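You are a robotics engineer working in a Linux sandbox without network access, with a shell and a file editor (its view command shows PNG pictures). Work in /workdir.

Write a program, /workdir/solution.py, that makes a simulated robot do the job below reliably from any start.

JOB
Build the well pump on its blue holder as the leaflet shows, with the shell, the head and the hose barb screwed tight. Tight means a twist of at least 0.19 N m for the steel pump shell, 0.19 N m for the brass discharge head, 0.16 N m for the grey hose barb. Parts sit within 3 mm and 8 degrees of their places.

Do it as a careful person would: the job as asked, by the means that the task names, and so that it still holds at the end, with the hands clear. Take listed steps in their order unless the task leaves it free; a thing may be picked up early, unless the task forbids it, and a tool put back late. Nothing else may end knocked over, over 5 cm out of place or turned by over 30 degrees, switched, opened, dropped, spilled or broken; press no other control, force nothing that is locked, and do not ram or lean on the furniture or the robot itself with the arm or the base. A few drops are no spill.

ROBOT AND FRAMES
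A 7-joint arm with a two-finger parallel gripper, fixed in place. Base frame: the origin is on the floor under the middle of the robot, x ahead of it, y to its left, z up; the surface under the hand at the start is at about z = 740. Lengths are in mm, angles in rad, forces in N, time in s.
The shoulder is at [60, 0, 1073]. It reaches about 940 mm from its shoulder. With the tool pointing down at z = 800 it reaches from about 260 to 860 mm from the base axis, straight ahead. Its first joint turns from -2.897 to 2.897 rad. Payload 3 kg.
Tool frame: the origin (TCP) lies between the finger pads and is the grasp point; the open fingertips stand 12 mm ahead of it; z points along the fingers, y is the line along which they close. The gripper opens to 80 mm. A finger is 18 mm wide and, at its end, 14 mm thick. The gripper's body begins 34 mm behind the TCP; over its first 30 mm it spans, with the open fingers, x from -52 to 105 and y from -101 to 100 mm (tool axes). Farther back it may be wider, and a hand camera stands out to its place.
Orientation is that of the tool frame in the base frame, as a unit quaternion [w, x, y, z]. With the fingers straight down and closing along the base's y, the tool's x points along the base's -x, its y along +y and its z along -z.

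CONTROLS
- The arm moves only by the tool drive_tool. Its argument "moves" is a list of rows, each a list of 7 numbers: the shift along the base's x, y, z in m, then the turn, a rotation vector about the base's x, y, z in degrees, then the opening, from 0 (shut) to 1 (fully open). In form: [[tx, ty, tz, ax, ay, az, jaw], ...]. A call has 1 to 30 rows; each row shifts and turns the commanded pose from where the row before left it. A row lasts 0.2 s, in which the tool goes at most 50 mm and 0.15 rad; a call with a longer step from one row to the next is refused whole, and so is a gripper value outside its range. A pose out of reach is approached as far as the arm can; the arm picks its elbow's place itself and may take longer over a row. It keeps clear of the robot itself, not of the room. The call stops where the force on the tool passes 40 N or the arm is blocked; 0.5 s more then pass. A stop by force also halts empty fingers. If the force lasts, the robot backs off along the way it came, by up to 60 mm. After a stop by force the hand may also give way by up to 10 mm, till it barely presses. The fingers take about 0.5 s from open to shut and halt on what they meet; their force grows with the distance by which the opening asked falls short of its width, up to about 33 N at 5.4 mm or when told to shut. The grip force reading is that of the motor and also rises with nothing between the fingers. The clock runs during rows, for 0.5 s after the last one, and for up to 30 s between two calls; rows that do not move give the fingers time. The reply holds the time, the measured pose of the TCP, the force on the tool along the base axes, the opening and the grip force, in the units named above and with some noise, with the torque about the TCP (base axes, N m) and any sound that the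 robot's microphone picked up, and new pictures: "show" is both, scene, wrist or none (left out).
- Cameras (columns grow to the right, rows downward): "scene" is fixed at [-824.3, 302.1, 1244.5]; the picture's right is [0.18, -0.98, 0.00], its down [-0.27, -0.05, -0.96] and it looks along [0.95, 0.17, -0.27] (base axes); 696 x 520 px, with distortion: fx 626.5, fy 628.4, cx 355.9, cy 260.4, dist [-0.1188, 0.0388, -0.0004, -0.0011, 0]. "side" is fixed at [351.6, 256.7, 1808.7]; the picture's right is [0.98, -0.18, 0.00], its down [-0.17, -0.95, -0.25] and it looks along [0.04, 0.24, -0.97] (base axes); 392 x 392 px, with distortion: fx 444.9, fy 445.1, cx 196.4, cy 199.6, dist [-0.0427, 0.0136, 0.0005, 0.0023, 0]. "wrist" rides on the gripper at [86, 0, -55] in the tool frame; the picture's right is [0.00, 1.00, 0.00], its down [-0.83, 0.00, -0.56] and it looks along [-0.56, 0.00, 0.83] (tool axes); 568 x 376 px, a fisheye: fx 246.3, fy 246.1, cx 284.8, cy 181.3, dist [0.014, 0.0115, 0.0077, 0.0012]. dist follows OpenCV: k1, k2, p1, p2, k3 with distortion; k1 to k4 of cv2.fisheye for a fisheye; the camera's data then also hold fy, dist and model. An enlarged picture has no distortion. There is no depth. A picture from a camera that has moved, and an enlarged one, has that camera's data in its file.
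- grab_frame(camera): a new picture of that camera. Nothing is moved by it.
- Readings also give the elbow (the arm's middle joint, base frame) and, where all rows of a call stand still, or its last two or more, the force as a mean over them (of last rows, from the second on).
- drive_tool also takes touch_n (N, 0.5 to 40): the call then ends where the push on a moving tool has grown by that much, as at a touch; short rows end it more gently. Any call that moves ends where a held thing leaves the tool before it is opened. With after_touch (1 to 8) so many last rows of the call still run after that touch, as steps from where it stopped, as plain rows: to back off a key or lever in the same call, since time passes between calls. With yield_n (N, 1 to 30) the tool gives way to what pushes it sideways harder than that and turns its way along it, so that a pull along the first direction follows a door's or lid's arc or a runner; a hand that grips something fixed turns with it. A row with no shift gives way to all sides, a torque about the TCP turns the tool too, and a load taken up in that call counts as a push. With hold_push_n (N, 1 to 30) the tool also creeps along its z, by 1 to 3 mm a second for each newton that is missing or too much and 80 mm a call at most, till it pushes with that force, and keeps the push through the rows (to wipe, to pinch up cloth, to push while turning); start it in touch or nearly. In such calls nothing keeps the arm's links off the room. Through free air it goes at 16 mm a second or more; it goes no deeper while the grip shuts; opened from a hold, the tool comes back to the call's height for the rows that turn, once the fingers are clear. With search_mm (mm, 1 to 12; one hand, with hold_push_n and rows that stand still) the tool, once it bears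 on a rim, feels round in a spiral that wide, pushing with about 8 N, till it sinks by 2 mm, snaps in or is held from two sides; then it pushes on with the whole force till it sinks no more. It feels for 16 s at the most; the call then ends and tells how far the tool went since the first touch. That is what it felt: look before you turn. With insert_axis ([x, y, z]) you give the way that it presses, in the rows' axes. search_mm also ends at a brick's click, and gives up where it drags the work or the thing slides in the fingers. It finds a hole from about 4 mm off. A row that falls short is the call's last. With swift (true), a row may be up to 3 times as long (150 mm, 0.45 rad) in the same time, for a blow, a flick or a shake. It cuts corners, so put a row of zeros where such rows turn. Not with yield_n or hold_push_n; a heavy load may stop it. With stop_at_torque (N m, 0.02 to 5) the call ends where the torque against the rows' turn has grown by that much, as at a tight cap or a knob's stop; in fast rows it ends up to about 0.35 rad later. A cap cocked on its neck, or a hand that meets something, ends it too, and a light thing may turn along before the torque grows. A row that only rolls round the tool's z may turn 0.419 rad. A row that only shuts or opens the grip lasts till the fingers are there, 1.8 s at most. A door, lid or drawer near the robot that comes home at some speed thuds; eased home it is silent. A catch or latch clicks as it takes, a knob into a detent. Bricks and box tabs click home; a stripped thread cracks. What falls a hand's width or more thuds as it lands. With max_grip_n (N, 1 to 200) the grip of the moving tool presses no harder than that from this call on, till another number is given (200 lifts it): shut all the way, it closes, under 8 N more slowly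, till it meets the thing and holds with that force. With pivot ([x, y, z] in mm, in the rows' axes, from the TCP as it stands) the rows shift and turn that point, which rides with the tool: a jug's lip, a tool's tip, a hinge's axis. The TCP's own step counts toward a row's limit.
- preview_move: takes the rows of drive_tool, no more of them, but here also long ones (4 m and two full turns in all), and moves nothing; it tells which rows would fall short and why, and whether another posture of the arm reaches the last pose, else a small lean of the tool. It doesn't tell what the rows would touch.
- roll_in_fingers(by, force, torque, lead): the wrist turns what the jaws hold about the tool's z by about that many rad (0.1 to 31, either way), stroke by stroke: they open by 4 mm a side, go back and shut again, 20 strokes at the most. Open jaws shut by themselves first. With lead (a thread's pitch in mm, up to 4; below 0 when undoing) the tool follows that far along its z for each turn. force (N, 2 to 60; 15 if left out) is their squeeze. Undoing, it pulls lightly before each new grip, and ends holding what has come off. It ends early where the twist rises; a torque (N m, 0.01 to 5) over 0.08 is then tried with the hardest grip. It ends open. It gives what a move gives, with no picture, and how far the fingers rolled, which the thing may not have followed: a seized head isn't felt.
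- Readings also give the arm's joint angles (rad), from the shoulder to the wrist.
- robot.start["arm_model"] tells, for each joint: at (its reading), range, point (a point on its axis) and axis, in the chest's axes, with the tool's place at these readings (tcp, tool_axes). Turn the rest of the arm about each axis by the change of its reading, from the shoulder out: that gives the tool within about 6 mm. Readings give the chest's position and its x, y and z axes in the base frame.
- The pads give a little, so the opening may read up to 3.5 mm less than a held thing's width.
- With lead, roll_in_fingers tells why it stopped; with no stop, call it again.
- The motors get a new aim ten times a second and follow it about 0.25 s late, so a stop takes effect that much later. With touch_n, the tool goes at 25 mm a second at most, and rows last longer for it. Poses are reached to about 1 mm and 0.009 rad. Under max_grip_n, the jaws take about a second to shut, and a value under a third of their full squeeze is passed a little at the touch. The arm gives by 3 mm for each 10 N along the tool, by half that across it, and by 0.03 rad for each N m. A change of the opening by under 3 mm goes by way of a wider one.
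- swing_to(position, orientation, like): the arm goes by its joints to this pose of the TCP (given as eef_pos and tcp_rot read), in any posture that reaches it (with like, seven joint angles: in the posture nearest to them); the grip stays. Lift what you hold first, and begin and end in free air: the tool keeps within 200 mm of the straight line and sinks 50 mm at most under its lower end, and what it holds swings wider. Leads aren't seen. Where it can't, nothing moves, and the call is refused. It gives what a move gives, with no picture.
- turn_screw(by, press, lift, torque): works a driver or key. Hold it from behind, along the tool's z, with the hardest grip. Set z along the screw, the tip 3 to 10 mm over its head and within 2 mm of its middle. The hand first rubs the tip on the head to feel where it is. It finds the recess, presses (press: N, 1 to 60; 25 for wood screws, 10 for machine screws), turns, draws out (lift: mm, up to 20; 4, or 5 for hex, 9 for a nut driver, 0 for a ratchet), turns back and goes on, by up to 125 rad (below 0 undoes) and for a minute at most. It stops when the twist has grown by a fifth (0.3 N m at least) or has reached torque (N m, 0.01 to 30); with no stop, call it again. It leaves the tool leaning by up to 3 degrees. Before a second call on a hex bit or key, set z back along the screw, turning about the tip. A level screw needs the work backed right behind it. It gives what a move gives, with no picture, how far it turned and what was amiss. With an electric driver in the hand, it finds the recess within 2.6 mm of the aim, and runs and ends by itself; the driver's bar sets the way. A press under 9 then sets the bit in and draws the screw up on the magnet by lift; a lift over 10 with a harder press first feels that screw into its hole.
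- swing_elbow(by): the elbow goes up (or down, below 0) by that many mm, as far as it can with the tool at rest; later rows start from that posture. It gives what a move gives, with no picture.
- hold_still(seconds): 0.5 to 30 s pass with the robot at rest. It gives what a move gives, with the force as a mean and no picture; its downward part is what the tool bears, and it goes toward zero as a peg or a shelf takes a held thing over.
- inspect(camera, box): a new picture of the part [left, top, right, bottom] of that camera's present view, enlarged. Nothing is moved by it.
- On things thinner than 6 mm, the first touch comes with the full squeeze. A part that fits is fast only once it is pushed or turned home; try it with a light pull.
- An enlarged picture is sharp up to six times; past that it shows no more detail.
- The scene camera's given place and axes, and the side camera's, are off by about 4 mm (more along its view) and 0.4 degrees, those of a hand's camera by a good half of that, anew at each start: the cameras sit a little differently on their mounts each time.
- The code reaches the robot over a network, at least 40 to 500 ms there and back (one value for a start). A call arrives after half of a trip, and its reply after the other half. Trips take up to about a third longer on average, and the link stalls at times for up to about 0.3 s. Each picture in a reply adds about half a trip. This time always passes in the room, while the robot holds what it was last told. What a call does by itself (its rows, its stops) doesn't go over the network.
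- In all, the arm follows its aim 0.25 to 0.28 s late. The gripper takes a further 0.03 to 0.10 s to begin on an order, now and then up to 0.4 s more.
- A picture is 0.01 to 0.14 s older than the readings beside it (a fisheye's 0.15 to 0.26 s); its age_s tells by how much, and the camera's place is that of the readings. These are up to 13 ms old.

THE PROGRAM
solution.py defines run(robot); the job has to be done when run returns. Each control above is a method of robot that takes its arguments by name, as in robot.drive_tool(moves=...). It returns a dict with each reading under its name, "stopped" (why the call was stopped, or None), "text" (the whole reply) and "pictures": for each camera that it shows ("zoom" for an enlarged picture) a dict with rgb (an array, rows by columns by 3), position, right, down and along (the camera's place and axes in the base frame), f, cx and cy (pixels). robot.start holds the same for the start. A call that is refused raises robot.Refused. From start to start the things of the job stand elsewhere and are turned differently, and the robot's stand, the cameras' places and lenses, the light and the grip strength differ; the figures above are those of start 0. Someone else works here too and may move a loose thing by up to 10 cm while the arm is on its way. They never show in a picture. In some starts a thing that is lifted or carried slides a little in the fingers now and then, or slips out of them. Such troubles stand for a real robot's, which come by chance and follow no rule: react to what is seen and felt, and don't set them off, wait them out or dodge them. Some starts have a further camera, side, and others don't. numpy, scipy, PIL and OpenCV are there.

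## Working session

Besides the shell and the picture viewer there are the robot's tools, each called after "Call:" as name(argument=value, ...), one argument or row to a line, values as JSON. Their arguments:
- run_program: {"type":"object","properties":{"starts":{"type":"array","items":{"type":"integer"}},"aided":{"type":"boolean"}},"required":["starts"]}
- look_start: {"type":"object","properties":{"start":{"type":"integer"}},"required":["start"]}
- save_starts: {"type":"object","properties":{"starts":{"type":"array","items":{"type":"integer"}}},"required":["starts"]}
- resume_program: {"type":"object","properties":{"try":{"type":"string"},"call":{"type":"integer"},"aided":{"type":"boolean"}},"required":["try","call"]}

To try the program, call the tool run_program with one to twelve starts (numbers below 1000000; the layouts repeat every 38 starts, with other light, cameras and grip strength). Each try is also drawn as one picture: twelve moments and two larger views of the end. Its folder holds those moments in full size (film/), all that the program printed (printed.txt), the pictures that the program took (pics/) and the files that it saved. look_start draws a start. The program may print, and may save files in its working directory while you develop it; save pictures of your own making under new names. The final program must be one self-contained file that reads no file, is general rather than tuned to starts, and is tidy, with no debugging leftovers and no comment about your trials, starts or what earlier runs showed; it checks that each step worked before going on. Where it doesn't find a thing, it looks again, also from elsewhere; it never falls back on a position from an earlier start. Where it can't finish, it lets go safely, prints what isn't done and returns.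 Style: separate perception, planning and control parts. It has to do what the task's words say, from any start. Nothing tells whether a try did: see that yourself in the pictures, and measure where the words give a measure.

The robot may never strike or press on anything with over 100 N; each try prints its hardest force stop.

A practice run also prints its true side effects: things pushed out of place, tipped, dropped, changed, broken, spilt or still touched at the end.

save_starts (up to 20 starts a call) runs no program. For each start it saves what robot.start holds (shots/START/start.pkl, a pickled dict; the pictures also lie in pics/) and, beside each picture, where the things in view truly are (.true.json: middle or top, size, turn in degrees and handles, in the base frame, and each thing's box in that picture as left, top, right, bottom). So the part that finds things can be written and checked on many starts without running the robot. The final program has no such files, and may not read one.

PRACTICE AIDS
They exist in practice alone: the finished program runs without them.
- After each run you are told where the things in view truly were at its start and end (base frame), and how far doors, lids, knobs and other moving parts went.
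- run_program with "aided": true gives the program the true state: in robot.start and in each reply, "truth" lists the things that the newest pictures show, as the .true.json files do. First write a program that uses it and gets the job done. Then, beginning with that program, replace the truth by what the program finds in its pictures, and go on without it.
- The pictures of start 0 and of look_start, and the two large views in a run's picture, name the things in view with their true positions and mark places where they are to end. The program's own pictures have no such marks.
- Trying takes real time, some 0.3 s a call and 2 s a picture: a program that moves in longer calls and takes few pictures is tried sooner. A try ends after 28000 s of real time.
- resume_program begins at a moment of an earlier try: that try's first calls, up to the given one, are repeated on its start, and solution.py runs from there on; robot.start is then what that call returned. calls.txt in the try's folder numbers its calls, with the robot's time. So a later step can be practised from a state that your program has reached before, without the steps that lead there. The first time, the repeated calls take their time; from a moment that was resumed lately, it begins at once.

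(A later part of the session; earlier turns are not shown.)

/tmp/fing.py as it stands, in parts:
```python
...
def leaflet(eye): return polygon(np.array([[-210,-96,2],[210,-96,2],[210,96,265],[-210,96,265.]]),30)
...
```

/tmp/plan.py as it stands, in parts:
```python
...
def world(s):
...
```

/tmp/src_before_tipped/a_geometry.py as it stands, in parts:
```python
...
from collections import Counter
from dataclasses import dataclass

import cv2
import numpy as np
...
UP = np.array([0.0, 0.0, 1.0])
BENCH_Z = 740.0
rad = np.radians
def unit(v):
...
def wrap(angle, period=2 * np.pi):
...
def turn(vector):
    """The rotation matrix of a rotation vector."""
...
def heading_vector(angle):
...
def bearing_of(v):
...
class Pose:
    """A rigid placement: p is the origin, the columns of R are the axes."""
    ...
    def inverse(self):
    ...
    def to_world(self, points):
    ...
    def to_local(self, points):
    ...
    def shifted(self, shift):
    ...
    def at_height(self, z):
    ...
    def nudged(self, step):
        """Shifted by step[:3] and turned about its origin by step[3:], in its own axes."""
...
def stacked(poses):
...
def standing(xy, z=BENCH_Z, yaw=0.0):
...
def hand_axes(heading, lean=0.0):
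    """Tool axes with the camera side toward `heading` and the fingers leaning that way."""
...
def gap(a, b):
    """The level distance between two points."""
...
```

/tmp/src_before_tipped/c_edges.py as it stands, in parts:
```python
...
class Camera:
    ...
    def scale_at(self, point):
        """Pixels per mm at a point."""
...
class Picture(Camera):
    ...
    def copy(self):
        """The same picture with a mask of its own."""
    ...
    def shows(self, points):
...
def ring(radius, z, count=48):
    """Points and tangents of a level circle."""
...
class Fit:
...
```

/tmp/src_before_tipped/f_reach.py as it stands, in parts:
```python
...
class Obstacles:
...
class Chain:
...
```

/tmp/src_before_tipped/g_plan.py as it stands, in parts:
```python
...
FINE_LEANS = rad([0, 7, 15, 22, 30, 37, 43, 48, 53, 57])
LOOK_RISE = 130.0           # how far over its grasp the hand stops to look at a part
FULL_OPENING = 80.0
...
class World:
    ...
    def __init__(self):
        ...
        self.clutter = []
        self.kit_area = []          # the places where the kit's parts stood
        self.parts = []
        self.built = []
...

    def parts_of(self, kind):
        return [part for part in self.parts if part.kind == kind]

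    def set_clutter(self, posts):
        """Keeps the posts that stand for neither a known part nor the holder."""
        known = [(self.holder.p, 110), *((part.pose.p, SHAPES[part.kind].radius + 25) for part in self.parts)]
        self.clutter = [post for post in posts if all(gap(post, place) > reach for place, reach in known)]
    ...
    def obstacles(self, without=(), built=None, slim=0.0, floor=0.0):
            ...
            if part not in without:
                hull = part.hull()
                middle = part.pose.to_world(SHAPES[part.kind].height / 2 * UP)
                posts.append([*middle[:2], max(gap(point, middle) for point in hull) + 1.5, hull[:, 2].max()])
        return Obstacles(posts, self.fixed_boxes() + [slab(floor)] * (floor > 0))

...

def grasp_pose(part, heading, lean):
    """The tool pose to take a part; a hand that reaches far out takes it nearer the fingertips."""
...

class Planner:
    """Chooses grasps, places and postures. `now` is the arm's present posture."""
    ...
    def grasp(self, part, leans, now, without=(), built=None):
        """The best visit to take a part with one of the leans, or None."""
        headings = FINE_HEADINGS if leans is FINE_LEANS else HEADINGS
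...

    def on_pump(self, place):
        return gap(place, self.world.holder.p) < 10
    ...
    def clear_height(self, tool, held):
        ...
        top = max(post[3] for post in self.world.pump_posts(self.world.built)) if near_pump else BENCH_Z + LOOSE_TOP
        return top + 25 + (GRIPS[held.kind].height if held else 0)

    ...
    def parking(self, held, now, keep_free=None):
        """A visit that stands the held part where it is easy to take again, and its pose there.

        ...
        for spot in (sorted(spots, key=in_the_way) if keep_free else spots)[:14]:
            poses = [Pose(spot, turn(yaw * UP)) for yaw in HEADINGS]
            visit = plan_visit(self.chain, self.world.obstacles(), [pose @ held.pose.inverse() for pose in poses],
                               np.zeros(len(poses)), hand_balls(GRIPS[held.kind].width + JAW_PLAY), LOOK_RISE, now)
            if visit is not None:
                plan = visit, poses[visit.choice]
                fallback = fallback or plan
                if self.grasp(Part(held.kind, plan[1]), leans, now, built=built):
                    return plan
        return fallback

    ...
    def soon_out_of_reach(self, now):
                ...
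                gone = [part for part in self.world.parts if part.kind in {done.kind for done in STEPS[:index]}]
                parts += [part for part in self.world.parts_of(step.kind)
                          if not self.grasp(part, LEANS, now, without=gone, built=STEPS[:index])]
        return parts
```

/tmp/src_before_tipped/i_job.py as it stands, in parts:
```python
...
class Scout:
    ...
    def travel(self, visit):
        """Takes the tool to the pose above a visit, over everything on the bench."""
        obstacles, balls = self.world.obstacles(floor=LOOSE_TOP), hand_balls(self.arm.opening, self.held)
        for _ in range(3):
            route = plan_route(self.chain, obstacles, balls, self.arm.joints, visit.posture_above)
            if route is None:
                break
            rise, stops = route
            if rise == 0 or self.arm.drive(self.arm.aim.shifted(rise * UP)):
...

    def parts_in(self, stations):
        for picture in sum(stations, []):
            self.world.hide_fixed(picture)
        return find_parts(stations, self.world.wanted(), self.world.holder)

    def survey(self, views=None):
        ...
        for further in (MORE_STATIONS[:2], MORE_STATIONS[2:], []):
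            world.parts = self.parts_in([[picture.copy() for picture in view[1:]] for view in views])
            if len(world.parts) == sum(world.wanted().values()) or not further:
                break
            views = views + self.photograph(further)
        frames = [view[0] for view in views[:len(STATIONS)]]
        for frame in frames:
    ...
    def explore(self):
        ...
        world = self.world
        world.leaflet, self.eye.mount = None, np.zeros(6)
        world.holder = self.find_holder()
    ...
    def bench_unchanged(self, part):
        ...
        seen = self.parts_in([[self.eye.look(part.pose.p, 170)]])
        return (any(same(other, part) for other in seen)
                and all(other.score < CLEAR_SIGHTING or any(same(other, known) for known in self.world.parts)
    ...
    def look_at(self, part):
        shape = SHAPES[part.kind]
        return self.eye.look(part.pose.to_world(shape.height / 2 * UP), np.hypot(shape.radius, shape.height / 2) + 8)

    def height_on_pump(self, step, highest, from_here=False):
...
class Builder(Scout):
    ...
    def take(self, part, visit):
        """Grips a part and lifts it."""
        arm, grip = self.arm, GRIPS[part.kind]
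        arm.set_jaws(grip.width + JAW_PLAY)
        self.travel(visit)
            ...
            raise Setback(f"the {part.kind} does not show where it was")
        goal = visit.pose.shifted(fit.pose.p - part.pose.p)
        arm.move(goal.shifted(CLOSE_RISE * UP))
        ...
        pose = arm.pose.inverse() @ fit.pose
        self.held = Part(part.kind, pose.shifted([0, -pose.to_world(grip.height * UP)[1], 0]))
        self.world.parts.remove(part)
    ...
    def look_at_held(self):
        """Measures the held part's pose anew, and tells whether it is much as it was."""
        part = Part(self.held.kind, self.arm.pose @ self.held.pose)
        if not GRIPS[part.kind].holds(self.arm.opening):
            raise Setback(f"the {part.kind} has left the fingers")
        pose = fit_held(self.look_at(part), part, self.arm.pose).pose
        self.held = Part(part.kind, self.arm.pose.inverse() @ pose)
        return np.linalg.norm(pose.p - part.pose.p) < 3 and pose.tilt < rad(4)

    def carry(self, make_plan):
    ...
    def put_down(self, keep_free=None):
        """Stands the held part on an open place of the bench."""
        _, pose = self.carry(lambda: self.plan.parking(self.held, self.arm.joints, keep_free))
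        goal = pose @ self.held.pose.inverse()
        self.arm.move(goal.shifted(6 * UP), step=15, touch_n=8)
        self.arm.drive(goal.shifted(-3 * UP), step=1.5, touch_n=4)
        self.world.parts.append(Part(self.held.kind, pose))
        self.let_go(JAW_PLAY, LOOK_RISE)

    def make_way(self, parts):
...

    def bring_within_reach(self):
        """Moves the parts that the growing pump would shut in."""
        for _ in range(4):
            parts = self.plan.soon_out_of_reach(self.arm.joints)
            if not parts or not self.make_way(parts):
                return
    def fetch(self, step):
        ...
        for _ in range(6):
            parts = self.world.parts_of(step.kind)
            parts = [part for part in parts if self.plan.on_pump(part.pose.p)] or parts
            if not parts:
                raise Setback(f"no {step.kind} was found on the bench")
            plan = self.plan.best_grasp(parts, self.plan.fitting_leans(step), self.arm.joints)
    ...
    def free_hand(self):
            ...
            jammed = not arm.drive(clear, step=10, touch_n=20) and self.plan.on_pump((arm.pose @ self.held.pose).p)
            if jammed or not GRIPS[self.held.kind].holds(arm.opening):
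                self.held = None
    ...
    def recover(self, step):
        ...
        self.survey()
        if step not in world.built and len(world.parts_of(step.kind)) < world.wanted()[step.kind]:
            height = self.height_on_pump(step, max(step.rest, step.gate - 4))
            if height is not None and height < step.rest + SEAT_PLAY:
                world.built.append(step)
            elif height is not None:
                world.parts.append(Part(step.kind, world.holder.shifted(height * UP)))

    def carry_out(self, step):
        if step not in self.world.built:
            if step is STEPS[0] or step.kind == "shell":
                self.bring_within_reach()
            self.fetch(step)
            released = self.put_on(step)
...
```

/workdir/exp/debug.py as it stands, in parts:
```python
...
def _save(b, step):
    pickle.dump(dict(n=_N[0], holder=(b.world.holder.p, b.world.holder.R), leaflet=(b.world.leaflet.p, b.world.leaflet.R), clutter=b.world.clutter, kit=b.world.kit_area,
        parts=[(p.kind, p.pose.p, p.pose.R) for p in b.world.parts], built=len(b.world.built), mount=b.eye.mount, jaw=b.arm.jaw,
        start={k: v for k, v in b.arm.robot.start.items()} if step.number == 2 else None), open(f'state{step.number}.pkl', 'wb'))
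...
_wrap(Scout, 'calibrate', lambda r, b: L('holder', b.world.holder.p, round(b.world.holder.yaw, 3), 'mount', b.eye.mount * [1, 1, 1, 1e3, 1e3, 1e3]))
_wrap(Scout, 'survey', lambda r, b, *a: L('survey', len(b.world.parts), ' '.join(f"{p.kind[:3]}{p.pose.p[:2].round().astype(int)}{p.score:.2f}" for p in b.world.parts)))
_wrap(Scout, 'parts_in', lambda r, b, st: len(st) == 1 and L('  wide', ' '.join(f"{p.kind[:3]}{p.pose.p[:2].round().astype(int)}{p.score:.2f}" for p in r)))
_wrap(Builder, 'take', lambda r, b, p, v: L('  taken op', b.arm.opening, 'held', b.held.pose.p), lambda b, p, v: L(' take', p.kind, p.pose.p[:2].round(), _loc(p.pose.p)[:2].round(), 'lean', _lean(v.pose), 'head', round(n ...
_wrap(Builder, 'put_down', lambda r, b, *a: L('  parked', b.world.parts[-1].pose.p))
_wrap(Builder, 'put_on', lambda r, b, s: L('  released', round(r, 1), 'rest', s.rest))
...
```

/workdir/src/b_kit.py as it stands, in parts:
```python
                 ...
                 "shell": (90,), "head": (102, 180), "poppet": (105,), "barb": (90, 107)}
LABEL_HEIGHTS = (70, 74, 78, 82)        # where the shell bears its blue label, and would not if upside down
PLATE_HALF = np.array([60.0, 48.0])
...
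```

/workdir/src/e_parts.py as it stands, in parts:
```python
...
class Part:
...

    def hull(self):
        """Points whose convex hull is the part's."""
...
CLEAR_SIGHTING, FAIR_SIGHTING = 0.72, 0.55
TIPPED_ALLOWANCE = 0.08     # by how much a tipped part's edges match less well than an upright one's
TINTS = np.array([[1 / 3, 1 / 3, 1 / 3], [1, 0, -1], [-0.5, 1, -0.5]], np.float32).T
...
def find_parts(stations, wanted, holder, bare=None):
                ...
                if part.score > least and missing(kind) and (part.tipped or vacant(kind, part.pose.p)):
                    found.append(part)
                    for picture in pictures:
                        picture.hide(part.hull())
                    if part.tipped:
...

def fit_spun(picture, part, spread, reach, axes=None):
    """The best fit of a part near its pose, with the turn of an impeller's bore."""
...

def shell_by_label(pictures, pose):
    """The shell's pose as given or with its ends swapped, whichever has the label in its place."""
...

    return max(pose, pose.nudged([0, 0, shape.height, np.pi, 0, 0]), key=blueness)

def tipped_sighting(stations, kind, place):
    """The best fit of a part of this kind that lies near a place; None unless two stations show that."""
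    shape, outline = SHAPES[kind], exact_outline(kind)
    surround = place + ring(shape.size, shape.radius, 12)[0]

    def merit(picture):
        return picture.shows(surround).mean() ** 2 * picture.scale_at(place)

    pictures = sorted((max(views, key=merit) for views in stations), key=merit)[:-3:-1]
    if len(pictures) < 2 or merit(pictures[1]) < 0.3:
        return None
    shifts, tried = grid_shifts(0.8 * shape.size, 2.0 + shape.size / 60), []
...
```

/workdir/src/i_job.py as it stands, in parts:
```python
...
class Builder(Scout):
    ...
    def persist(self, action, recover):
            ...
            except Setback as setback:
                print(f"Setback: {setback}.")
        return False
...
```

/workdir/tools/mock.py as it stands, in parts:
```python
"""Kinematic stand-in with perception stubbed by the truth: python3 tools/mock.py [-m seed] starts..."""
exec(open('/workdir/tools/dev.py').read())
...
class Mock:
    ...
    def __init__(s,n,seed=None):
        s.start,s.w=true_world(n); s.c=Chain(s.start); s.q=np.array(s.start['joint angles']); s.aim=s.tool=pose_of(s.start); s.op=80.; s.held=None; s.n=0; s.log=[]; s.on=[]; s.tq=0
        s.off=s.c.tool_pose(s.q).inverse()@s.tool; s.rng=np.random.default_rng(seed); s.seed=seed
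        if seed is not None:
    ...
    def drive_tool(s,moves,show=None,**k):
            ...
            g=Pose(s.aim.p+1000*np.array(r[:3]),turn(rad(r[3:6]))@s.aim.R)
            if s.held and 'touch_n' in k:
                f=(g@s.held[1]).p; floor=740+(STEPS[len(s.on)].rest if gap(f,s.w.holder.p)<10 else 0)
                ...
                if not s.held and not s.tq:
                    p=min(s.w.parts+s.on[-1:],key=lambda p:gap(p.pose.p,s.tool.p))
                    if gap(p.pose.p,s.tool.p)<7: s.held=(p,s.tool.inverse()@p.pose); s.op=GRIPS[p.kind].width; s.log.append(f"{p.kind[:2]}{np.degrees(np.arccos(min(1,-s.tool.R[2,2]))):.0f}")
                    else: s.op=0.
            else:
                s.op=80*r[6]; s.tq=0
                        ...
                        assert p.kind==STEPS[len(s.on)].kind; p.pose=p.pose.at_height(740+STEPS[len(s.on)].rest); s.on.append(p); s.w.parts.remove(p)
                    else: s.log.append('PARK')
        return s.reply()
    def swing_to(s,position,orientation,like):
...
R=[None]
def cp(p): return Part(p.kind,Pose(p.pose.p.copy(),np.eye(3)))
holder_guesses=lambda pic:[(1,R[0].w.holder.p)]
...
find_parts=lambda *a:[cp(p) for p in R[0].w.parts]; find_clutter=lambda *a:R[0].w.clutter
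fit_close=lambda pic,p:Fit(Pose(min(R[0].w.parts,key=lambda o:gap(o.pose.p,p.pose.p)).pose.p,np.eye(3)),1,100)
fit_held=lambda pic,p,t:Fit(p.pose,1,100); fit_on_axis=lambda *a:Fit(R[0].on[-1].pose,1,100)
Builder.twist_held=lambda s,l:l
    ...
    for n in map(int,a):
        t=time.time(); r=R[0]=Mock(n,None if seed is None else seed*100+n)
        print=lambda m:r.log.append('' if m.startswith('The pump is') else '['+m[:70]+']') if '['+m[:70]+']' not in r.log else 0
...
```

```bash
cd /workdir; cat > /tmp/e3.py <<'E'
exec(open('/workdir/tools/ed.py').read())
sub('src/e_parts.py',[("TIPPED_ALLOWANCE = 0.08 ","TIPPED_ALLOWANCE = 0.05 "),
("""                    found.append(part)
                    for picture in pictures:
""","""                    found.append(diffuser_by_bore(stations, part) if bare and kind == "diffuser" else part)
                    for picture in pictures:
"""),
("""def shell_by_label(""",'''def best_views(stations, kind, place):
    """The pictures, from two stations at most, that best show a part at a place."""
    surround = place + ring(SHAPES[kind].size, SHAPES[kind].radius, 12)[0]

    def merit(picture):
        return picture.shows(surround).mean() ** 2 * picture.scale_at(place)

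    pictures = sorted((max(views, key=merit) for views in stations), key=merit, reverse=True)
    return [picture for picture in pictures[:2] if merit(picture) > 0.3]


def upside_down(kind, pose):
    return pose.nudged([0, 0, SHAPES[kind].height, np.pi, 0, 0])


def diffuser_by_bore(stations, part):
    """The diffuser as seen, or turned over if its bore shows that it stands upside down."""
    pictures = best_views(stations, part.kind, part.pose.p)
    seen, over = (fit_lying(pictures, part.kind, pose) for pose in (part.pose, upside_down(part.kind, part.pose)))
    return Part(part.kind, over.pose, part.score, over.pose.tilt > 1) if over.match > seen.match + 0.15 else part


def shell_by_label('''),
("return max(pose, pose.nudged([0, 0, shape.height, np.pi, 0, 0]), key=blueness)",'return max(pose, upside_down("shell", pose), key=blueness)'),
("""    shape, outline = SHAPES[kind], exact_outline(kind)
    surround = place + ring(shape.size, shape.radius, 12)[0]

    def merit(picture):
        return picture.shows(surround).mean() ** 2 * picture.scale_at(place)

    pictures = sorted((max(views, key=merit) for views in stations), key=merit)[:-3:-1]
    if len(pictures) < 2 or merit(pictures[1]) < 0.3:
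""","""    shape, outline, pictures = SHAPES[kind], exact_outline(kind), best_views(stations, kind, place)
    if len(pictures) < 2:
"""),
("def fit_spun(picture, part, spread","def fit_spun(picture, part, spread"),
])
sub('src/g_plan.py',[
("        self.kit_area = []          # the places where the kit's parts stood\n","        self.bare = None            # the EdgeMap of the bench without the kit's parts\n        self.kit_area = []          # the places where the kit's parts stood\n"),
("""    def parts_of(self, kind):
        return [part for part in self.parts if part.kind == kind]
""","""    def upright(self, kind):
        return [part for part in self.parts if part.kind == kind and not part.tipped]

    def tipped(self):
        return [part for part in self.parts if part.tipped]
"""),
("*((part.pose.p, SHAPES[part.kind].radius + 25) for part in self.parts)]","*((point, SHAPES[part.kind].radius + 25)\n                                         for part in self.parts for point in part.spine())]"),
("""                hull = part.hull()
                middle = part.pose.to_world(SHAPES[part.kind].height / 2 * UP)
                posts.append([*middle[:2], max(gap(point, middle) for point in hull) + 1.5, hull[:, 2].max()])
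""","""                top = part.hull()[:, 2].max()
                posts += [[x, y, SHAPES[part.kind].radius + 1.5, top] for x, y, _ in part.spine()]
"""),
("for part in self.world.parts_of(step.kind)\n","for part in self.world.upright(step.kind)\n"),
("return top + 25 + (GRIPS[held.kind].height if held else 0)","return top + 25 + (held.grip.height if held else 0)"),
])
sub('src/e_parts.py',[('''    def hull(self):''','''    def spine(self):
        """Points of the part's axis: one if it stands, several if it lies."""
        return thinned(self.pose.to_world(np.linspace(0, SHAPES[self.kind].height * UP, 5)), 8)

    def hull(self):''')])
between('src/g_plan.py','def grasp_pose(','class Planner:','''def kept_over(tool, level):
    """The tool pose, raised if need be until the fingertips are just over a level."""
    return tool.at_height(max(tool.p[2], level + 1.5 + np.abs(tool.R[2]) @ [9, 0, 12.3]))


def grasp_pose(part, heading, lean):
    """The tool pose to take a part; a hand that reaches far out takes it nearer the fingertips."""
    short = 5.0 * (lean > rad(45)) * heading_vector(heading)
    tool = Pose(part.pose.to_world(part.grip.height * UP) - short, hand_axes(heading, lean))
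    return kept_over(tool, BENCH_Z if part.tipped else part.pose.p[2] + part.grip.ledge)


def upright_grasps(part, leans):
    """The tool poses to take an upright part, each with a cost."""
    headings = FINE_HEADINGS if leans is FINE_LEANS else HEADINGS
    return [(grasp_pose(part, heading, lean), 2.0 * lean) for lean in leans for heading in headings]


def tipped_grasps(part):
    """The tool poses to take a tipped part across its axis; the less it can then be righted, the more each costs."""
    grasps, hull, top_side = [], part.hull(), bearing_of(part.pose.R[:, 2])
    for heading in HEADINGS if part.pose.tilt > rad(170) else (top_side, top_side + np.pi):
        for lean in BENCH_LEANS:
            tool = grasp_pose(part, heading, lean)
            righted_lean = wrap(lean + np.copysign(part.pose.tilt, np.cos(heading - top_side)))
            left = abs(righted_lean - np.clip(righted_lean, BENCH_LEANS[0], BENCH_LEANS[-1]))
            if tool.to_local(hull)[:, 2].min() > -PALM_DEPTH:
                grasps.append((tool, 8 * left + abs(lean)))
    return grasps


def settings(held, spot, shoulder):
    """The ways to set the held part down at a spot, each with a cost.

    A part that was taken up tipped may be let go at a tilt from which it falls upright, or else
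    be laid down again with its top toward the robot, from where it is easier to right.
    """
    shape = SHAPES[held.kind]
    sway = 0.6 * np.arctan2(shape.radius, shape.height / 2)
    tilts = [sway / 2, sway, rad(RESTING_TILTS[held.kind][0])] if held.tipped else []
    outward, ways = unit((spot - shoulder) * [1, 1, 0]), []
    for tilt in [0.0, *tilts, *np.negative(tilts)]:
        for yaw in HEADINGS:
            pose = resting_pose(held.kind, spot, turn(yaw * UP) @ turn(tilt * held.pose.R[1]))
            lies = abs(tilt) > sway
            ways.append((Part(held.kind, pose, tipped=lies), 4 * abs(tilt) + 3 * lies * (1 + pose.R[:, 2] @ outward)))
    return ways


def setting_pose(held, placed):
    return kept_over(placed.pose @ held.pose.inverse(), BENCH_Z)


''')
between('src/g_plan.py','''        """The best visit to take a part with one of the leans, or None."""''','    def on_pump(','''        """The best visit to take a part, if it is upright with one of the leans; or None."""
        goals, costs = zip(*(tipped_grasps(part) if part.tipped else upright_grasps(part, leans)))
        return plan_visit(self.chain, self.world.obstacles(without, built), goals, costs,
                          hand_balls(part.grip.width + JAW_PLAY), LOOK_RISE, now,
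                          self.world.obstacles([part, *without], built, slim=4.0 * self.on_pump(part.pose.p)))

''')
sub('src/g_plan.py',[
("LOOK_RISE = 130.0 ","BENCH_LEANS = rad(np.arange(-35, 56, 5))       # the leans at which the hand stays clear of the bench\nPALM_DEPTH = 33.0           # how far behind the TCP the fingers leave room for a part\nLOOK_RISE = 130.0 "),
('''"""A visit that stands the held part where it is easy to take again, and its pose there.''','''"""A visit that stands the held part where it is easy to take again, and the part as it is then.'''),
("""            poses = [Pose(spot, turn(yaw * UP)) for yaw in HEADINGS]
            visit = plan_visit(self.chain, self.world.obstacles(), [pose @ held.pose.inverse() for pose in poses],
                               np.zeros(len(poses)), hand_balls(GRIPS[held.kind].width + JAW_PLAY), LOOK_RISE, now)
            if visit is not None:
                plan = visit, poses[visit.choice]
                fallback = fallback or plan
                if self.grasp(Part(held.kind, plan[1]), leans, now, built=built):
                    return plan
""","""            parts, costs = zip(*settings(held, spot, self.chain.shoulder))
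            visit = plan_visit(self.chain, self.world.obstacles(), [setting_pose(held, part) for part in parts],
                               costs, hand_balls(held.grip.width + JAW_PLAY), LOOK_RISE, now)
            if visit is not None:
                placed = parts[visit.choice]
                fallback = fallback or (visit, placed)
                if not placed.tipped and self.grasp(Part(held.kind, standing(spot)), leans, now, built=built):
                    return visit, placed
"""),
])
sub('src/i_job.py',[
("""        obstacles, balls = self.world.obstacles(floor=LOOSE_TOP), hand_balls(self.arm.opening, self.held)
        for _ in range(3):
            route = plan_route(self.chain, obstacles, balls, self.arm.joints, visit.posture_above)
            if route is None:
                break
""","""        balls = hand_balls(self.arm.opening, self.held)
        for floor in (LOOSE_TOP, LOOSE_TOP, LOOSE_TOP / 2, 0.0):
            route = plan_route(self.chain, self.world.obstacles(floor=floor), balls, self.arm.joints, visit.posture_above)
            if route is None:
                continue
"""),
("""    def parts_in(self, stations):
        for picture in sum(stations, []):
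            self.world.hide_fixed(picture)
        return find_parts(stations, self.world.wanted(), self.world.holder)
""","""    def parts_in(self, stations, bare=None):
        for picture in sum(stations, []):
            self.world.hide_fixed(picture)
        return find_parts(stations, self.world.wanted(), self.world.holder, bare)
"""),
("""            world.parts = self.parts_in([[picture.copy() for picture in view[1:]] for view in views])
            if len(world.parts) == sum(world.wanted().values()) or not further:
                break
            views = views + self.photograph(further)
""","""            stations = [[picture.copy() for picture in view[1:]] for view in views]
            world.parts = self.parts_in(stations, world.bare)
            if len(world.parts) - len(world.tipped()) == sum(world.wanted().values()) or not further:
                break
            views = views + self.photograph(further)
        world.bare = world.bare or EdgeMap(sum(stations, []), world.holder)
"""),
("world.leaflet, self.eye.mount = None, np.zeros(6)","world.leaflet, world.bare, self.eye.mount = None, None, np.zeros(6)"),
("return (any(same(other, part) for other in seen)","return ((part.tipped or any(same(other, part) for other in seen))"),
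("""        shape = SHAPES[part.kind]
        return self.eye.look(part.pose.to_world(shape.height / 2 * UP), np.hypot(shape.radius, shape.height / 2) + 8)
""","""        return self.eye.look(part.middle, SHAPES[part.kind].size + 8)
"""),
("arm, grip = self.arm, GRIPS[part.kind]\n","arm, grip = self.arm, part.grip\n"),
("goal = visit.pose.shifted(fit.pose.p - part.pose.p)","goal = visit.pose.shifted(fit.pose.to_world(grip.height * UP) - part.pose.to_world(grip.height * UP))"),
("self.held = Part(part.kind, pose.shifted([0, -pose.to_world(grip.height * UP)[1], 0]))","self.held = part.at(pose.shifted([0, -pose.to_world(grip.height * UP)[1], 0]))"),
("""        part = Part(self.held.kind, self.arm.pose @ self.held.pose)
        if not GRIPS[part.kind].holds(self.arm.opening):""","""        part = self.held.at(self.arm.pose @ self.held.pose)
        if not part.grip.holds(self.arm.opening):"""),
("""        self.held = Part(part.kind, self.arm.pose.inverse() @ pose)
        return np.linalg.norm(pose.p - part.pose.p) < 3 and pose.tilt < rad(4)
""","""        self.held = part.at(self.arm.pose.inverse() @ pose)
        return np.linalg.norm(pose.p - part.pose.p) < 3 and (part.pose.inverse() @ pose).tilt < rad(4)
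"""),
("""        _, pose = self.carry(lambda: self.plan.parking(self.held, self.arm.joints, keep_free))
        goal = pose @ self.held.pose.inverse()
        self.arm.move(goal.shifted(6 * UP), step=15, touch_n=8)
        self.arm.drive(goal.shifted(-3 * UP), step=1.5, touch_n=4)
        self.world.parts.append(Part(self.held.kind, pose))
        self.let_go(JAW_PLAY, LOOK_RISE)
""","""        _, placed = self.carry(lambda: self.plan.parking(self.held, self.arm.joints, keep_free))
        goal, was_tipped = setting_pose(self.held, placed), self.held.tipped
        if not self.arm.drive(goal.shifted(6 * UP), step=15, touch_n=8):
            self.world.clutter.append([*placed.middle[:2], 40.0, BENCH_Z + LOOSE_TOP / 2])
            raise Setback(f"something is in the way where the {placed.kind} was to be put down")
        self.arm.drive(goal.shifted(-3 * UP), step=1.5, touch_n=4)
        self.world.parts.append(placed)
        self.let_go(JAW_PLAY, LOOK_RISE)
        if was_tipped:
            self.survey()
"""),
('''    def bring_within_reach(self):
        """Moves the parts that the growing pump would shut in."""
        for _ in range(4):
            parts = self.plan.soon_out_of_reach(self.arm.joints)
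''','''    def rearrange(self, awkward_parts):
        """Stands parts elsewhere for as long as there are awkward ones that the hand can get at."""
        for _ in range(4):
            parts = awkward_parts()
'''),
("            parts = self.world.parts_of(step.kind)\n","            parts = self.world.upright(step.kind)\n"),
('f"no {step.kind} was found on the bench"','f"no upright {step.kind} was found on the bench"'),
("if jammed or not GRIPS[self.held.kind].holds(arm.opening):","if jammed or not self.held.grip.holds(arm.opening):"),
("""        if step not in world.built and len(world.parts_of(step.kind)) < world.wanted()[step.kind]:
            height = self.height_on_pump(step, max(step.rest, step.gate - 4))
            if height is not None and height < step.rest + SEAT_PLAY:
                world.built.append(step)
            elif height is not None:
                world.parts.append(Part(step.kind, world.holder.shifted(height * UP)))
""","""        if step in world.built or len(world.upright(step.kind)) == world.wanted()[step.kind]:
            return
        height = self.height_on_pump(step, max(step.rest, step.gate - 4))
        if height is not None:
            world.parts = [part for part in world.parts if not (part.tipped and part.kind == step.kind)]
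            if height < step.rest + SEAT_PLAY:
                world.built.append(step)
            else:
                world.parts.append(Part(step.kind, world.holder.shifted(height * UP)))
"""),
("""            if step is STEPS[0] or step.kind == "shell":
                self.bring_within_reach()
""","""            self.rearrange(self.world.tipped)
            if step is STEPS[0] or step.kind == "shell":
                self.rearrange(lambda: self.plan.soon_out_of_reach(self.arm.joints))
"""),
])
E
python3 /tmp/e3.py; ./mk.sh; grep -n "parts_of\|GRIPS\[" src/*.py
```

```text
2037 solution.py
src/b_kit.py:95:WRENCH_GRIPS = {"shell": GRIPS["shell"], "head": GRIPS["head"], "barb": Grip(39.4, 16.5)}
src/g_plan.py:183:                              hand_balls(GRIPS[step.kind].width + RELEASE_PLAY))
src/g_plan.py:201:                           np.zeros(len(yaws)), hand_balls(GRIPS[step.kind].width + RELEASE_PLAY),
src/g_plan.py:207:        grip = WRENCH_GRIPS[step.kind]
src/i_job.py:287:        if self.held_height() > entered and GRIPS[step.kind].holds(arm.opening):
src/i_job.py:296:        return bool(step.captive) or GRIPS[step.kind].holds(arm.opening)
src/i_job.py:329:        arm, grip = self.arm, WRENCH_GRIPS[step.kind]
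```

```bash
cd /workdir; cat > /tmp/e4.py <<'E'
exec(open('/workdir/tools/ed.py').read())
sub('src/g_plan.py',[("""            if tool.to_local(hull)[:, 2].min() > -PALM_DEPTH:
                grasps.append((tool, 8 * left + abs(lean)))
""","""            fits = tool.to_local(hull)[:, 2].min() > -PALM_DEPTH
            grasps.append((tool, 8 * left + abs(lean) if fits else np.inf))
""")])
sub('tools/mock.py',[
("""                    p=min(s.w.parts+s.on[-1:],key=lambda p:gap(p.pose.p,s.tool.p))
                    if gap(p.pose.p,s.tool.p)<7: s.held=(p,s.tool.inverse()@p.pose); s.op=GRIPS[p.kind].width; s.log.append(f"{p.kind[:2]}{np.degrees(np.arccos(min(1,-s.tool.R[2,2]))):.0f}")
                    else: s.op=0.
""","""                    gp=lambda p:gap(p.pose.to_world(p.grip.height*UP),s.tool.p)
                    p=min(s.w.parts+s.on[-1:],key=gp)
                    if gp(p)<7: s.held=(p,s.tool.inverse()@p.pose); s.op=p.grip.width; s.log.append(f"{p.kind[:2]}{'T'*p.tipped}{np.degrees(np.arccos(min(1,-s.tool.R[2,2]))):.0f}")
                    else: s.op=0.
                elif s.held and s.held[0].kind==TOPPLE[0] and not s.toppled and s.held[0].pose.p[2]>800:
                    p=s.held[0]; s.held=None; s.toppled=1; s.op=0.; s.tq=1e-9; x0=p.pose.p*[1,1,0]+740*UP; tilt=s.rng.choice(RESTING_TILTS[p.kind]); p.tipped=True
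                    for k in range(500):
                        h=s.rng.uniform(0,7); p.pose=resting_pose(p.kind,x0+s.rng.uniform(20,100+k/5)*heading_vector(h+s.rng.normal()*.5),turn(h*UP)@turn([0,rad(tilt),0]))
                        H=p.hull(); l=s.w.holder.to_local(H)
                        if (np.abs(l[:,:2])>PLATE_HALF+3).any(axis=1).all() and l[:,1].max()<s.w.holder.to_local(s.w.leaflet.p)[1]-10 and l[:,1].min()>-230 and abs(l[:,0]).max()<340 and all(o is p or min(gap(x,o.pose.p) for x in p.spine())>SHAPES[o.kind].radius+SHAPES[p.kind].radius for o in s.w.parts): break
                    s.log.append(f'DROP{tilt}r{gap(p.middle,s.c.shoulder):.0f}')
"""),
("""                    else: s.log.append('PARK')
""","""                    elif p.tipped:
                        t=p.pose.tilt; sh=SHAPES[p.kind]; s.log.append(f"SET{np.degrees(t):.0f}/{np.degrees(np.arccos(min(1,-s.tool.R[2,2]))):.0f}/d{p.hull()[:,2].min()-740:.0f}"); m=p.middle*[1,1,0]+740*UP
                        p.tipped=t>np.arctan2(sh.radius,sh.height/2)
                        p.pose=resting_pose(p.kind,m,turn(bearing_of(p.pose.R[:,2])*UP)@turn([0,rad(RESTING_TILTS[p.kind][0])*p.tipped,0]))
                        if not p.tipped: p.pose=standing(m)
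                    else: s.log.append('PARK')
"""),
("if s.held and 'touch_n' in k:","if s.held and 'touch_n' in k and not s.held[0].tipped:"),
("s.on=[]; s.tq=0\n","s.on=[]; s.tq=0; s.toppled=0\n"),
("def cp(p): return Part(p.kind,Pose(p.pose.p.copy(),np.eye(3)))","TOPPLE=[os.environ.get('TOPPLE')]; EdgeMap=lambda *a:1\ndef cp(p): return p.at(Pose(p.pose.p.copy(),p.pose.R if p.tipped else np.eye(3)))"),
("Fit(Pose(min(R[0].w.parts,key=lambda o:gap(o.pose.p,p.pose.p)).pose.p,np.eye(3)),1,100)","Fit(cp(min(R[0].w.parts,key=lambda o:gap(o.pose.p,p.pose.p))).pose,1,100)"),
("fit_on_axis=lambda *a:Fit(R[0].on[-1].pose,1,100)","fit_on_axis=lambda pic,k,h,hs:Fit(R[0].on[-1].pose,1,100) if R[0].on and R[0].on[-1].kind==k and R[0].on[-1].pose.p[2]-740>hs[0] else Fit(h,0,0)"),
("None if seed is None else seed*100+n)","None if seed is None else seed*100+n); r.rng=np.random.default_rng(n+100*(seed or 0))"),
])
E
python3 /tmp/e4.py; export OMP_NUM_THREADS=1; (TOPPLE=shell python3 tools/mock.py 0 1 2 3 4 5 6 7 8 9 10 11 > /tmp/o1 2>&1 & TOPPLE=shell python3 tools/mock.py 12 13 14 15 16 17 18 19 20 21 22 23 > /tmp/o2 2>&1; wait); cat /tmp/o1 /tmp/o2 | sed 's/Setback: //g; s/\[the shell has left the fingers.\]//' | cut -c1-260
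```

```text
0 37s 330 FAIL sc43 di43 di43 di43 DROP90r761  [no upright shell was found on the bench.] [Not done: step 12 (shell), step 13 (head), step 14 (poppet), step 15 (]
Traceback (most recent call last):
  File "/workdir/tools/mock.py", line 93, in <module>
    run(r); out(n,f'{time.time()-t:.0f}s',r.n,'OK' if len(r.on)==14 else 'FAIL',' '.join(l for l in r.log if not re.fullmatch('[a-z][a-z]0',l)),flush=True)
    ~~~^^^
  File "<string>", line 2042, in run
  File "<string>", line 2024, in persist
  File "<string>", line 2042, in <lambda>
  File "<string>", line 2009, in carry_out
  File "<string>", line 1897, in fetch
  File "<string>", line 1819, in take
  File "<string>", line 1588, in set_jaws
  File "<string>", line 1549, in drive
  File "<string>", line 1535, in call
  File "/workdir/tools/mock.py", line 47, in drive_tool
    if gp(p)<7: s.held=(p,s.tool.inverse()@p.pose); s.op=p.grip.width; s.log.append(f"{p.kind[:2]}{'T'*p.tipped}{np.degrees(np.arccos(min(1,-s.tool.R[2,2]))):.0f}")
                                                                                                   ~~~^~~~~~~~~
TypeError: can't multiply sequence by non-int of type 'numpy.bool'
Traceback (most recent call last):
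  File "/workdir/tools/mock.py", line 93, in <module>
    run(r); out(n,f'{time.time()-t:.0f}s',r.n,'OK' if len(r.on)==14 else 'FAIL',' '.join(l for l in r.log if not re.fullmatch('[a-z][a-z]0',l)),flush=True)
    ~~~^^^
  File "<string>", line 2042, in run
  File "<string>", line 2024, in persist
  File "<string>", line 2042, in <lambda>
  File "<string>", line 2009, in carry_out
  File "<string>", line 1897, in fetch
  File "<string>", line 1819, in take
  File "<string>", line 1588, in set_jaws
  File "<string>", line 1549, in drive
  File "<string>", line 1535, in call
  File "/workdir/tools/mock.py", line 47, in drive_tool
    if gp(p)<7: s.held=(p,s.tool.inverse()@p.pose); s.op=p.grip.width; s.log.append(f"{p.kind[:2]}{'T'*p.tipped}{np.degrees(np.arccos(min(1,-s.tool.R[2,2]))):.0f}")
                                                                                                   ~~~^~~~~~~~~
TypeError: can't multiply sequence by non-int of type 'numpy.bool'
```

```bash
cd /workdir; sed -i "s/'T'\*p.tipped/'T'*bool(p.tipped)/" tools/mock.py; export OMP_NUM_THREADS=1; (TOPPLE=shell python3 tools/mock.py 1 2 3 4 5 6 7 8 9 10 11 > /tmp/o1 2>&1 & TOPPLE=shell python3 tools/mock.py 12 13 14 15 16 17 18 19 20 21 22 23 > /tmp/o2 2>&1; wait); cat /tmp/o1 /tmp/o2 | sed 's/Setback: //g; s/\[the shell has left the fingers.\]//; s/\[Not done.*//' | cut -c1-220
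```

```text
1 50s 357 OK DROP90r551  shT25 SET0/65/d-3 sc57 PARK sc43 di43 di43 di43 di15 po43 
2 28s 347 OK sc43 di43 di43 im15 di43 im15 sh30 DROP90r754  shT35 SET0/55/d-3 
3 36s 345 OK sc43 di43 im15 di43 im15 di43 im15 DROP90r686  shT20 SET0/70/d-3 
4 34s 326 FAIL sc43 di43 di43 di43 im15 DROP90r776  [no upright shell was found on the bench.] 
5 22s 347 OK sc43 di43 di43 di43 im15 DROP90r639  shT0 SET15/75/d-3 po15 
6 22s 348 OK sc43 di43 di43 di43 DROP90r440  shT25 SET0/65/d-3 he15 
7 22s 367 OK sc43 di43 di43 im15 di43 im43 PARK DROP90r606  shT10 SET0/80/d-3 he30 ba30 
8 26s 360 OK sc43 di43 di43 di43 im15 DROP90r724  he15 PARK shT10 SET8/72/d-3 
9 22s 349 OK sc43 di43 di43 di43 sh43 DROP90r834  shT25 SET0/65/d-3 he15 po30 ba15 
10 25s 346 OK sc43 di43 di43 di43 di15 sh30 DROP90r789  shT35 SET0/55/d-3 po15 ba15 
11 36s 326 FAIL sc43 di43 di43 di43 im15 be15 sh30 DROP90r866  [no upright shell was found on the bench.] 
12 27s 346 OK sc43 di43 di43 im15 di43 im15 di15 be15 DROP90r637  shT10 SET0/80/d-3 po43 
13 26s 346 OK sc43 di43 di43 di43 be15 DROP90r573  shT35 SET0/55/d-3 
14 35s 324 FAIL sc43 di43 di43 im15 di43 DROP90r829  [no upright shell was found on the bench.] 
15 59s 322 FAIL sc43 di43 di43 di43 im30 PARK DROP90r858  ba15 PARK [the hand cannot get at the bearing.] 
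16 21s 344 OK sc43 di43 di43 di43 DROP90r682  shT5 SET0/85/d-3 be30 po30 
17 31s 324 FAIL sc43 di43 di43 di43 im15 DROP90r661  [no upright shell was found on the bench.] 
18 34s 325 FAIL sc43 di43 di43 di43 im15 be30 DROP90r650  [no upright shell was found on the bench.] 
19 37s 341 FAIL PARK sc43 di43 di43 di43 sh15 DROP90r802  [no upright shell was found on the bench.] 
20 28s 360 OK sc43 di43 di43 di43 im43 PARK DROP90r487  shT25 SET0/65/d-3 ba30 
21 24s 347 OK sc43 di43 di43 im15 di43 im15 DROP90r731  shT55 SET0/35/d-3 he43 po30 ba15 
22 25s 346 OK sc43 di43 di43 di43 be30 sh43 DROP90r818  shT15 SET0/75/d-3 
23 23s 345 OK sc43 di43 di43 di43 DROP90r689  shT35 SET0/55/d-3 po43 ba30 
```

```bash
cd /workdir; cat > /tmp/dg.py <<'E'
import os; os.environ['TOPPLE']='shell'
src=open('/workdir/tools/mock.py').read().split("if __name__")[0]; exec(src)
class Stop(Exception): pass
_g=Builder.rearrange
def spy(b,f):
    if b.world.tipped():
        p=b.world.tipped()[0]; w=b.world; H=w.holder
        out(n,'top',H.to_local(p.pose.to_world(90*UP)).round(),'foot',H.to_local(p.pose.p).round(),'leaf',H.to_local(w.leaflet.p).round(),'robot',H.to_local(b.chain.shoulder).round())
        pickle.dump(dict(parts=[(q.kind,q.pose.p,q.pose.R,q.tipped) for q in w.parts],kit=w.kit_area,built=len(w.built),q=b.arm.joints),open(f'/tmp/case{n}.pkl','wb'))
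        goals,costs=zip(*tipped_grasps(p)); goals=[g for g,c in zip(goals,costs) if c<99]; P,A=stacked(goals); balls=hand_balls(65.6)
        def room(ob): return np.min([ob.clearance(P+h*UP,A,balls) for h in (0,30,60,100,130)],axis=0)
        out('   n',len(goals),'pump',(room(Obstacles(w.pump_posts(w.built),[]))>0).sum(),'boxes',[(room(Obstacles([],[x]))>0).sum().item() for x in w.fixed_boxes()],'parts',(room(w.obstacles([p]))>0).sum(),'noparts',(room(w.obstacles(w.parts))>0).sum(),'reach',len(set(b.chain.postures(goals)[1])))
        raise Stop
    _g(b,f)
Builder.rearrange=spy; out=print; print=lambda m:0
for n in map(int,sys.argv[1:]):
    r=R[0]=Mock(n); r.rng=np.random.default_rng(n)
    try: run(r)
    except Stop: pass
E
export OMP_NUM_THREADS=1; (python3 /tmp/dg.py 0 4 11 14 > /tmp/o1 2>&1 & python3 /tmp/dg.py 15 17 18 19 > /tmp/o2 2>&1; wait); cat /tmp/o1 /tmp/o2
```

```text
0 top [126.  -2.  25.] foot [149.  86.  25.] leaf [-37. 212.   0.] robot [-304. -588.  333.]
   n 20 pump 0 boxes [20, 20, 20, 20, 20] parts 0 noparts 0 reach 20
4 top [280.  43.  25.] foot [204.  -5.  25.] leaf [ 49. 221.   0.] robot [-155. -639.  333.]
   n 20 pump 20 boxes [20, 20, 20, 20, 20] parts 0 noparts 0 reach 0
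11 top [239. 138.  25.] foot [329. 150.  25.] leaf [-59. 218.   0.] robot [-104. -637.  333.]
   n 20 pump 20 boxes [20, 20, 20, 20, 20] parts 20 noparts 20 reach 4
14 top [292. 139.  25.] foot [205. 162.  25.] leaf [ 57. 210.   0.] robot [-206. -539.  333.]
   n 20 pump 20 boxes [20, 20, 20, 0, 20] parts 0 noparts 0 reach 0
15 top [248.  98.  25.] foot [207.  17.  25.] leaf [-49. 231.   0.] robot [-318. -593.  333.]
   n 20 pump 20 boxes [20, 20, 20, 19, 20] parts 0 noparts 19 reach 0
17 top [ 36. 169.  25.] foot [-47. 132.  25.] leaf [-67. 232.   0.] robot [-122. -496.  333.]
   n 20 pump 20 boxes [20, 0, 20, 20, 20] parts 0 noparts 0 reach 18
18 top [-76. 153.  25.] foot [  9. 123.  25.] leaf [ 67. 224.   0.] robot [-205. -488.  333.]
   n 20 pump 20 boxes [20, 0, 20, 20, 20] parts 0 noparts 0 reach 20
19 top [ 68. 134.  25.] foot [156. 116.  25.] leaf [103. 210.   0.] robot [-156. -632.  333.]
   n 20 pump 20 boxes [20, 0, 20, 20, 20] parts 0 noparts 0 reach 14
```

```bash
cd /workdir; cat > /tmp/e5.py <<'E'
exec(open('/workdir/tools/ed.py').read())
between('src/g_plan.py','def tipped_grasps(','def settings(','''def tipped_grasps(part):
    """The tool poses to take a tipped part across its axis; the less it can then be righted, the more each costs."""
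    grasps, hull, axis = [], part.hull(), part.pose.R[:, 2]
    headings = HEADINGS if part.pose.tilt > rad(170) else bearing_of(axis) + np.array([0, np.pi])
    for heading, lean, slide in product(headings, BENCH_LEANS, np.arange(0, part.grip.height, 36)):
        tool = grasp_pose(part, heading, lean).shifted(-slide * axis)
        righted_lean = wrap(lean + np.copysign(part.pose.tilt, heading_vector(heading) @ axis))
        left = abs(righted_lean - np.clip(righted_lean, BENCH_LEANS[0], BENCH_LEANS[-1]))
        fits = tool.to_local(hull)[:, 2].min() > -PALM_DEPTH
        grasps.append((tool, 8 * left + abs(lean) + 0.1 * slide if fits else np.inf))
    return grasps


''')
sub('src/a_geometry.py',[("from dataclasses import dataclass\n","from dataclasses import dataclass\nfrom itertools import product\n")])
E
python3 /tmp/e5.py; export OMP_NUM_THREADS=1; (TOPPLE=shell python3 tools/mock.py 0 4 14 15 > /tmp/o1 2>&1; for k in head barb screen; do TOPPLE=$k python3 tools/mock.py 2 6 8 ; done >> /tmp/o1 2>&1 ) & (for k in impeller diffuser bearing poppet; do TOPPLE=$k python3 tools/mock.py 2 6 8 ; done > /tmp/o2 2>&1) ; wait; cat /tmp/o1 /tmp/o2 | sed 's/Setback: //g; s/\[the [a-z]* has left the fingers.\]//; s/\[Not done.*//; s/di43 //g' | cut -c1-220
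```

```text
Still running in the background as job /tmp/bash_jobs.1000/fe6779ff66e6 (pid 13519).
```

```bash
cat /tmp/bash_jobs.1000/fe6779ff66e6/rc 2>/dev/null; pgrep -af mock.py; cat /tmp/o1 /tmp/o2 | sed 's/Setback: //g; s/\[the [a-z]* has left the fingers.\]//; s/\[Not done.*//; s/di43 //g' | cut -c1-220
```

```text
0
0 24s 370 FAIL sc43 DROP90r761  [the fingers closed to 0.0 mm on the shell.] 
4 27s 366 FAIL sc43 im15 DROP90r776  [the fingers closed to 0.0 mm on the shell.] 
14 33s 324 FAIL sc43 im15 DROP90r829  [no upright shell was found on the bench.] 
15 22s 347 FAIL sc43 im30 PARK DROP90r858  [the fingers closed to 0.0 mm on the shell.] 
2 28s 378 OK sc43 im15 im15 sh30 DROP180r502  heT55 SET102/23/d-3 heT35 SET15/52/d-3 
6 21s 348 OK sc43 DROP102r777  heT10 SET30/62/d-3 
8 30s 377 OK sc43 im15 he15 DROP180r852  heT35 SET102/43/d-3 heT30 SET15/57/d-3 
2 22s 348 OK sc43 im15 im15 sh30 DROP107r641  baT50 SET12/45/d-3 
6 22s 350 OK sc43 DROP90r613  baT35 SET0/55/d-3 
8 19s 346 OK sc43 im15 he15 DROP107r661  baT35 SET12/60/d-3 
2 23s 345 OK sc43 DROP90r704  scT25 SET40/25/d-3 sc43 im15 im15 sh30 
6 30s 360 OK sc43 DROP90r633  PARK scT35 SET0/55/d-0 sc43 
8 23s 347 OK sc43 DROP90r541  scT25 SET20/45/d-3 sc43 im15 he15 
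2 274s 1834 FAIL sc43 DROP180r486  imT20 SET129/31/d-2 imT5 SET129/5/d-3 imT30 SET129/30/d-3 imT30 SET129/30/d-3 imT30 SET129/30/d-3 imT30 SET129/30/d-3 imT30 SET129/30/d-3 imT30 SET129/30/d-3 imT35 SET129/35/d-3 imT30 S
6 276s 1833 FAIL sc43 DROP129r574  imT40 SET129/40/d-3 imT45 SET129/45/d-3 imT45 SET129/45/d-3 imT45 SET129/45/d-3 imT45 SET129/45/d-3 imT45 SET129/45/d-3 imT45 SET129/45/d-3 imT45 SET129/45/d-3 imT55 SET129/55/d-3 imT55
8 276s 1836 FAIL sc43 DROP180r626  imT35 SET129/16/d-3 imT25 SET129/25/d-3 imT35 SET129/35/d-3 imT35 SET129/35/d-3 imT35 SET129/35/d-3 imT35 SET129/35/d-3 imT35 SET129/35/d-3 imT35 SET129/35/d-3 imT35 SET129/35/d-3 imT35
2 32s 378 OK sc43 DROP180r474  diT35 SET90/55/d-3 diT15 SET19/56/d-3 im15 im15 sh30 
6 20s 347 OK sc43 DROP90r452  diT45 SET19/26/d-3 
8 30s 381 OK sc43 DROP180r511  diT55 SET90/35/d-3 diT30 SET19/41/d-3 im15 he15 
2 30s 378 OK sc43 im15 im15 DROP180r584  beT55 SET90/35/d-3 beT25 SET20/45/d-1 sh30 
6 43s 236 FAIL sc43 DROP146r508  beT15 [there is no way to put the bearing down as it is held.] SET146/15/d-16 
8 36s 379 OK sc43 im15 DROP180r734  beT35 SET90/55/d-3 beT20 SET20/50/d-1 he15 
2 28s 346 OK sc43 im15 im15 sh30 DROP105r455  poT35 SET12/58/d-3 
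6 30s 348 OK sc43 DROP105r655  poT30 SET25/50/d-3 
8 32s 349 OK sc43 im15 he15 DROP105r603  poT30 SET25/50/d-3 
```

```bash
cd /workdir; cat > /tmp/e6.py <<'E'
exec(open('/workdir/tools/ed.py').read())
sub('src/b_kit.py',[("LABEL_HEIGHTS =",'''# The tilts from which it surely falls back upright.
SAFE_TILTS = {"screen": 40, "impeller": 52, "diffuser": 36, "bearing": 52, "shell": 15, "head": 30, "poppet": 25, "barb": 25}
LABEL_HEIGHTS =''')])
sub('src/g_plan.py',[("""    shape = SHAPES[held.kind]
    sway = 0.6 * np.arctan2(shape.radius, shape.height / 2)
    tilts = [sway / 2, sway, rad(RESTING_TILTS[held.kind][0])] if held.tipped else []
""","""    safe = rad(SAFE_TILTS[held.kind])
    tilts = [safe / 2, safe, *rad(RESTING_TILTS[held.kind])] if held.tipped else []
"""),("lies = abs(tilt) > sway","lies = abs(tilt) > safe")])
sub('tools/mock.py',[("gp=lambda p:gap(p.pose.to_world(p.grip.height*UP),s.tool.p)","gp=lambda p:min(gap(p.pose.to_world(z*UP),s.tool.p) for z in np.arange(p.grip.height,0,-36))"),
("p.tipped=t>np.arctan2(sh.radius,sh.height/2)","p.tipped=t>rad(SAFE_TILTS[p.kind]+5)")])
E
python3 /tmp/e6.py; export OMP_NUM_THREADS=1; (TOPPLE=shell timeout 200 python3 tools/mock.py 0 4 15 > /tmp/o1 2>&1;  TOPPLE=bearing timeout 100 python3 tools/mock.py 6 >> /tmp/o1 2>&1 ) & (TOPPLE=impeller timeout 300 python3 tools/mock.py 2 6 8 > /tmp/o2 2>&1) ; wait; cat /tmp/o1 /tmp/o2 | sed 's/Setback: //g; s/\[the [a-z]* has left the fingers.\]//; s/\[Not done.*//; s/di43 //g' | cut -c1-220
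```

```text
0 28s 348 OK sc43 DROP90r761  shT5 SET0/85/d-3 ba30 
4 34s 379 OK sc43 im15 DROP90r776  shT5 SET90/5/d-3 shT35 SET0/55/d-3 ba43 
15 38s 405 OK sc43 im30 PARK DROP90r858  shT10 SET90/10/d-3 shT20 SET0/70/d-3 ba15 PARK be43 
6 38s 380 OK sc43 DROP146r508  beT15 SET146/15/d-3 beT55 SET0/35/d2 he15 
2 41s 412 OK sc43 DROP180r486  imT20 SET129/31/d-2 imT5 SET129/5/d-3 imT30 SET52/47/d-3 im15 im15 im15 sh30 
6 35s 379 OK sc43 DROP129r574  imT40 SET129/40/d-3 imT45 SET52/32/d-3 
8 39s 380 OK sc43 DROP180r626  imT35 SET129/16/d-3 imT25 SET52/52/d-3 im15 he15 
```

```bash
cd /workdir; cat > /tmp/e7.py <<'E'
exec(open('/workdir/tools/ed.py').read())
sub('exp/debug.py',[("built=len(b.world.built), mount","bare=b.world.bare.density, built=len(b.world.built), mount"),
("""f"{p.kind[:3]}{p.pose.p[:2].round().astype(int)}{p.score:.2f}" for p in b.world.parts)))""","""f"{p.kind[:3]}{'T%d' % np.degrees(p.pose.tilt) if p.tipped else ''}{p.middle[:2].round().astype(int)}{p.score:.2f}" for p in b.world.parts)))"""),
("lambda r, b, st: len(st) == 1","lambda r, b, st, *a: len(st) == 1"),
("L(' take', p.kind,","L(' take', p.kind, 'TIPPED' * bool(p.tipped),"),
("_wrap(Builder, 'put_down', lambda r, b, *a: L('  parked', b.world.parts[-1].pose.p))","_wrap(Builder, 'put_down'); _wrap(Planner, 'parking', lambda r, *a: r and L('  parked', r[1].pose.p, 'tilt', round(np.degrees(r[1].pose.tilt)), 'lean', _lean(r[0].pose)))")])
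sub('exp/resume.py',[("    return b","    import os\n    w.bare = EdgeMap([], w.holder); w.bare.density = st['bare'] if 'bare' in st else pickle.load(open(f'{folder}/bare.pkl', 'rb'))\n    return b")])
import pickle
for s in (0,4,9,12,13): pickle.dump(pickle.load(open(f'/tmp/em{s}.pkl','rb'))[0],open(f'/workdir/runs/029_start{s}/bare.pkl','wb'))
E
python3 /tmp/e7.py; ./mk.sh exp/debug.py; for s in 0 4 9 12 13; do tail -n 1 runs/029_start$s/calls.txt; done
```

```text
2108 solution.py
256 359.9 s inspect
242 365.7 s inspect
247 449.5 s inspect
242 353.2 s inspect
255 506.3 s inspect
```

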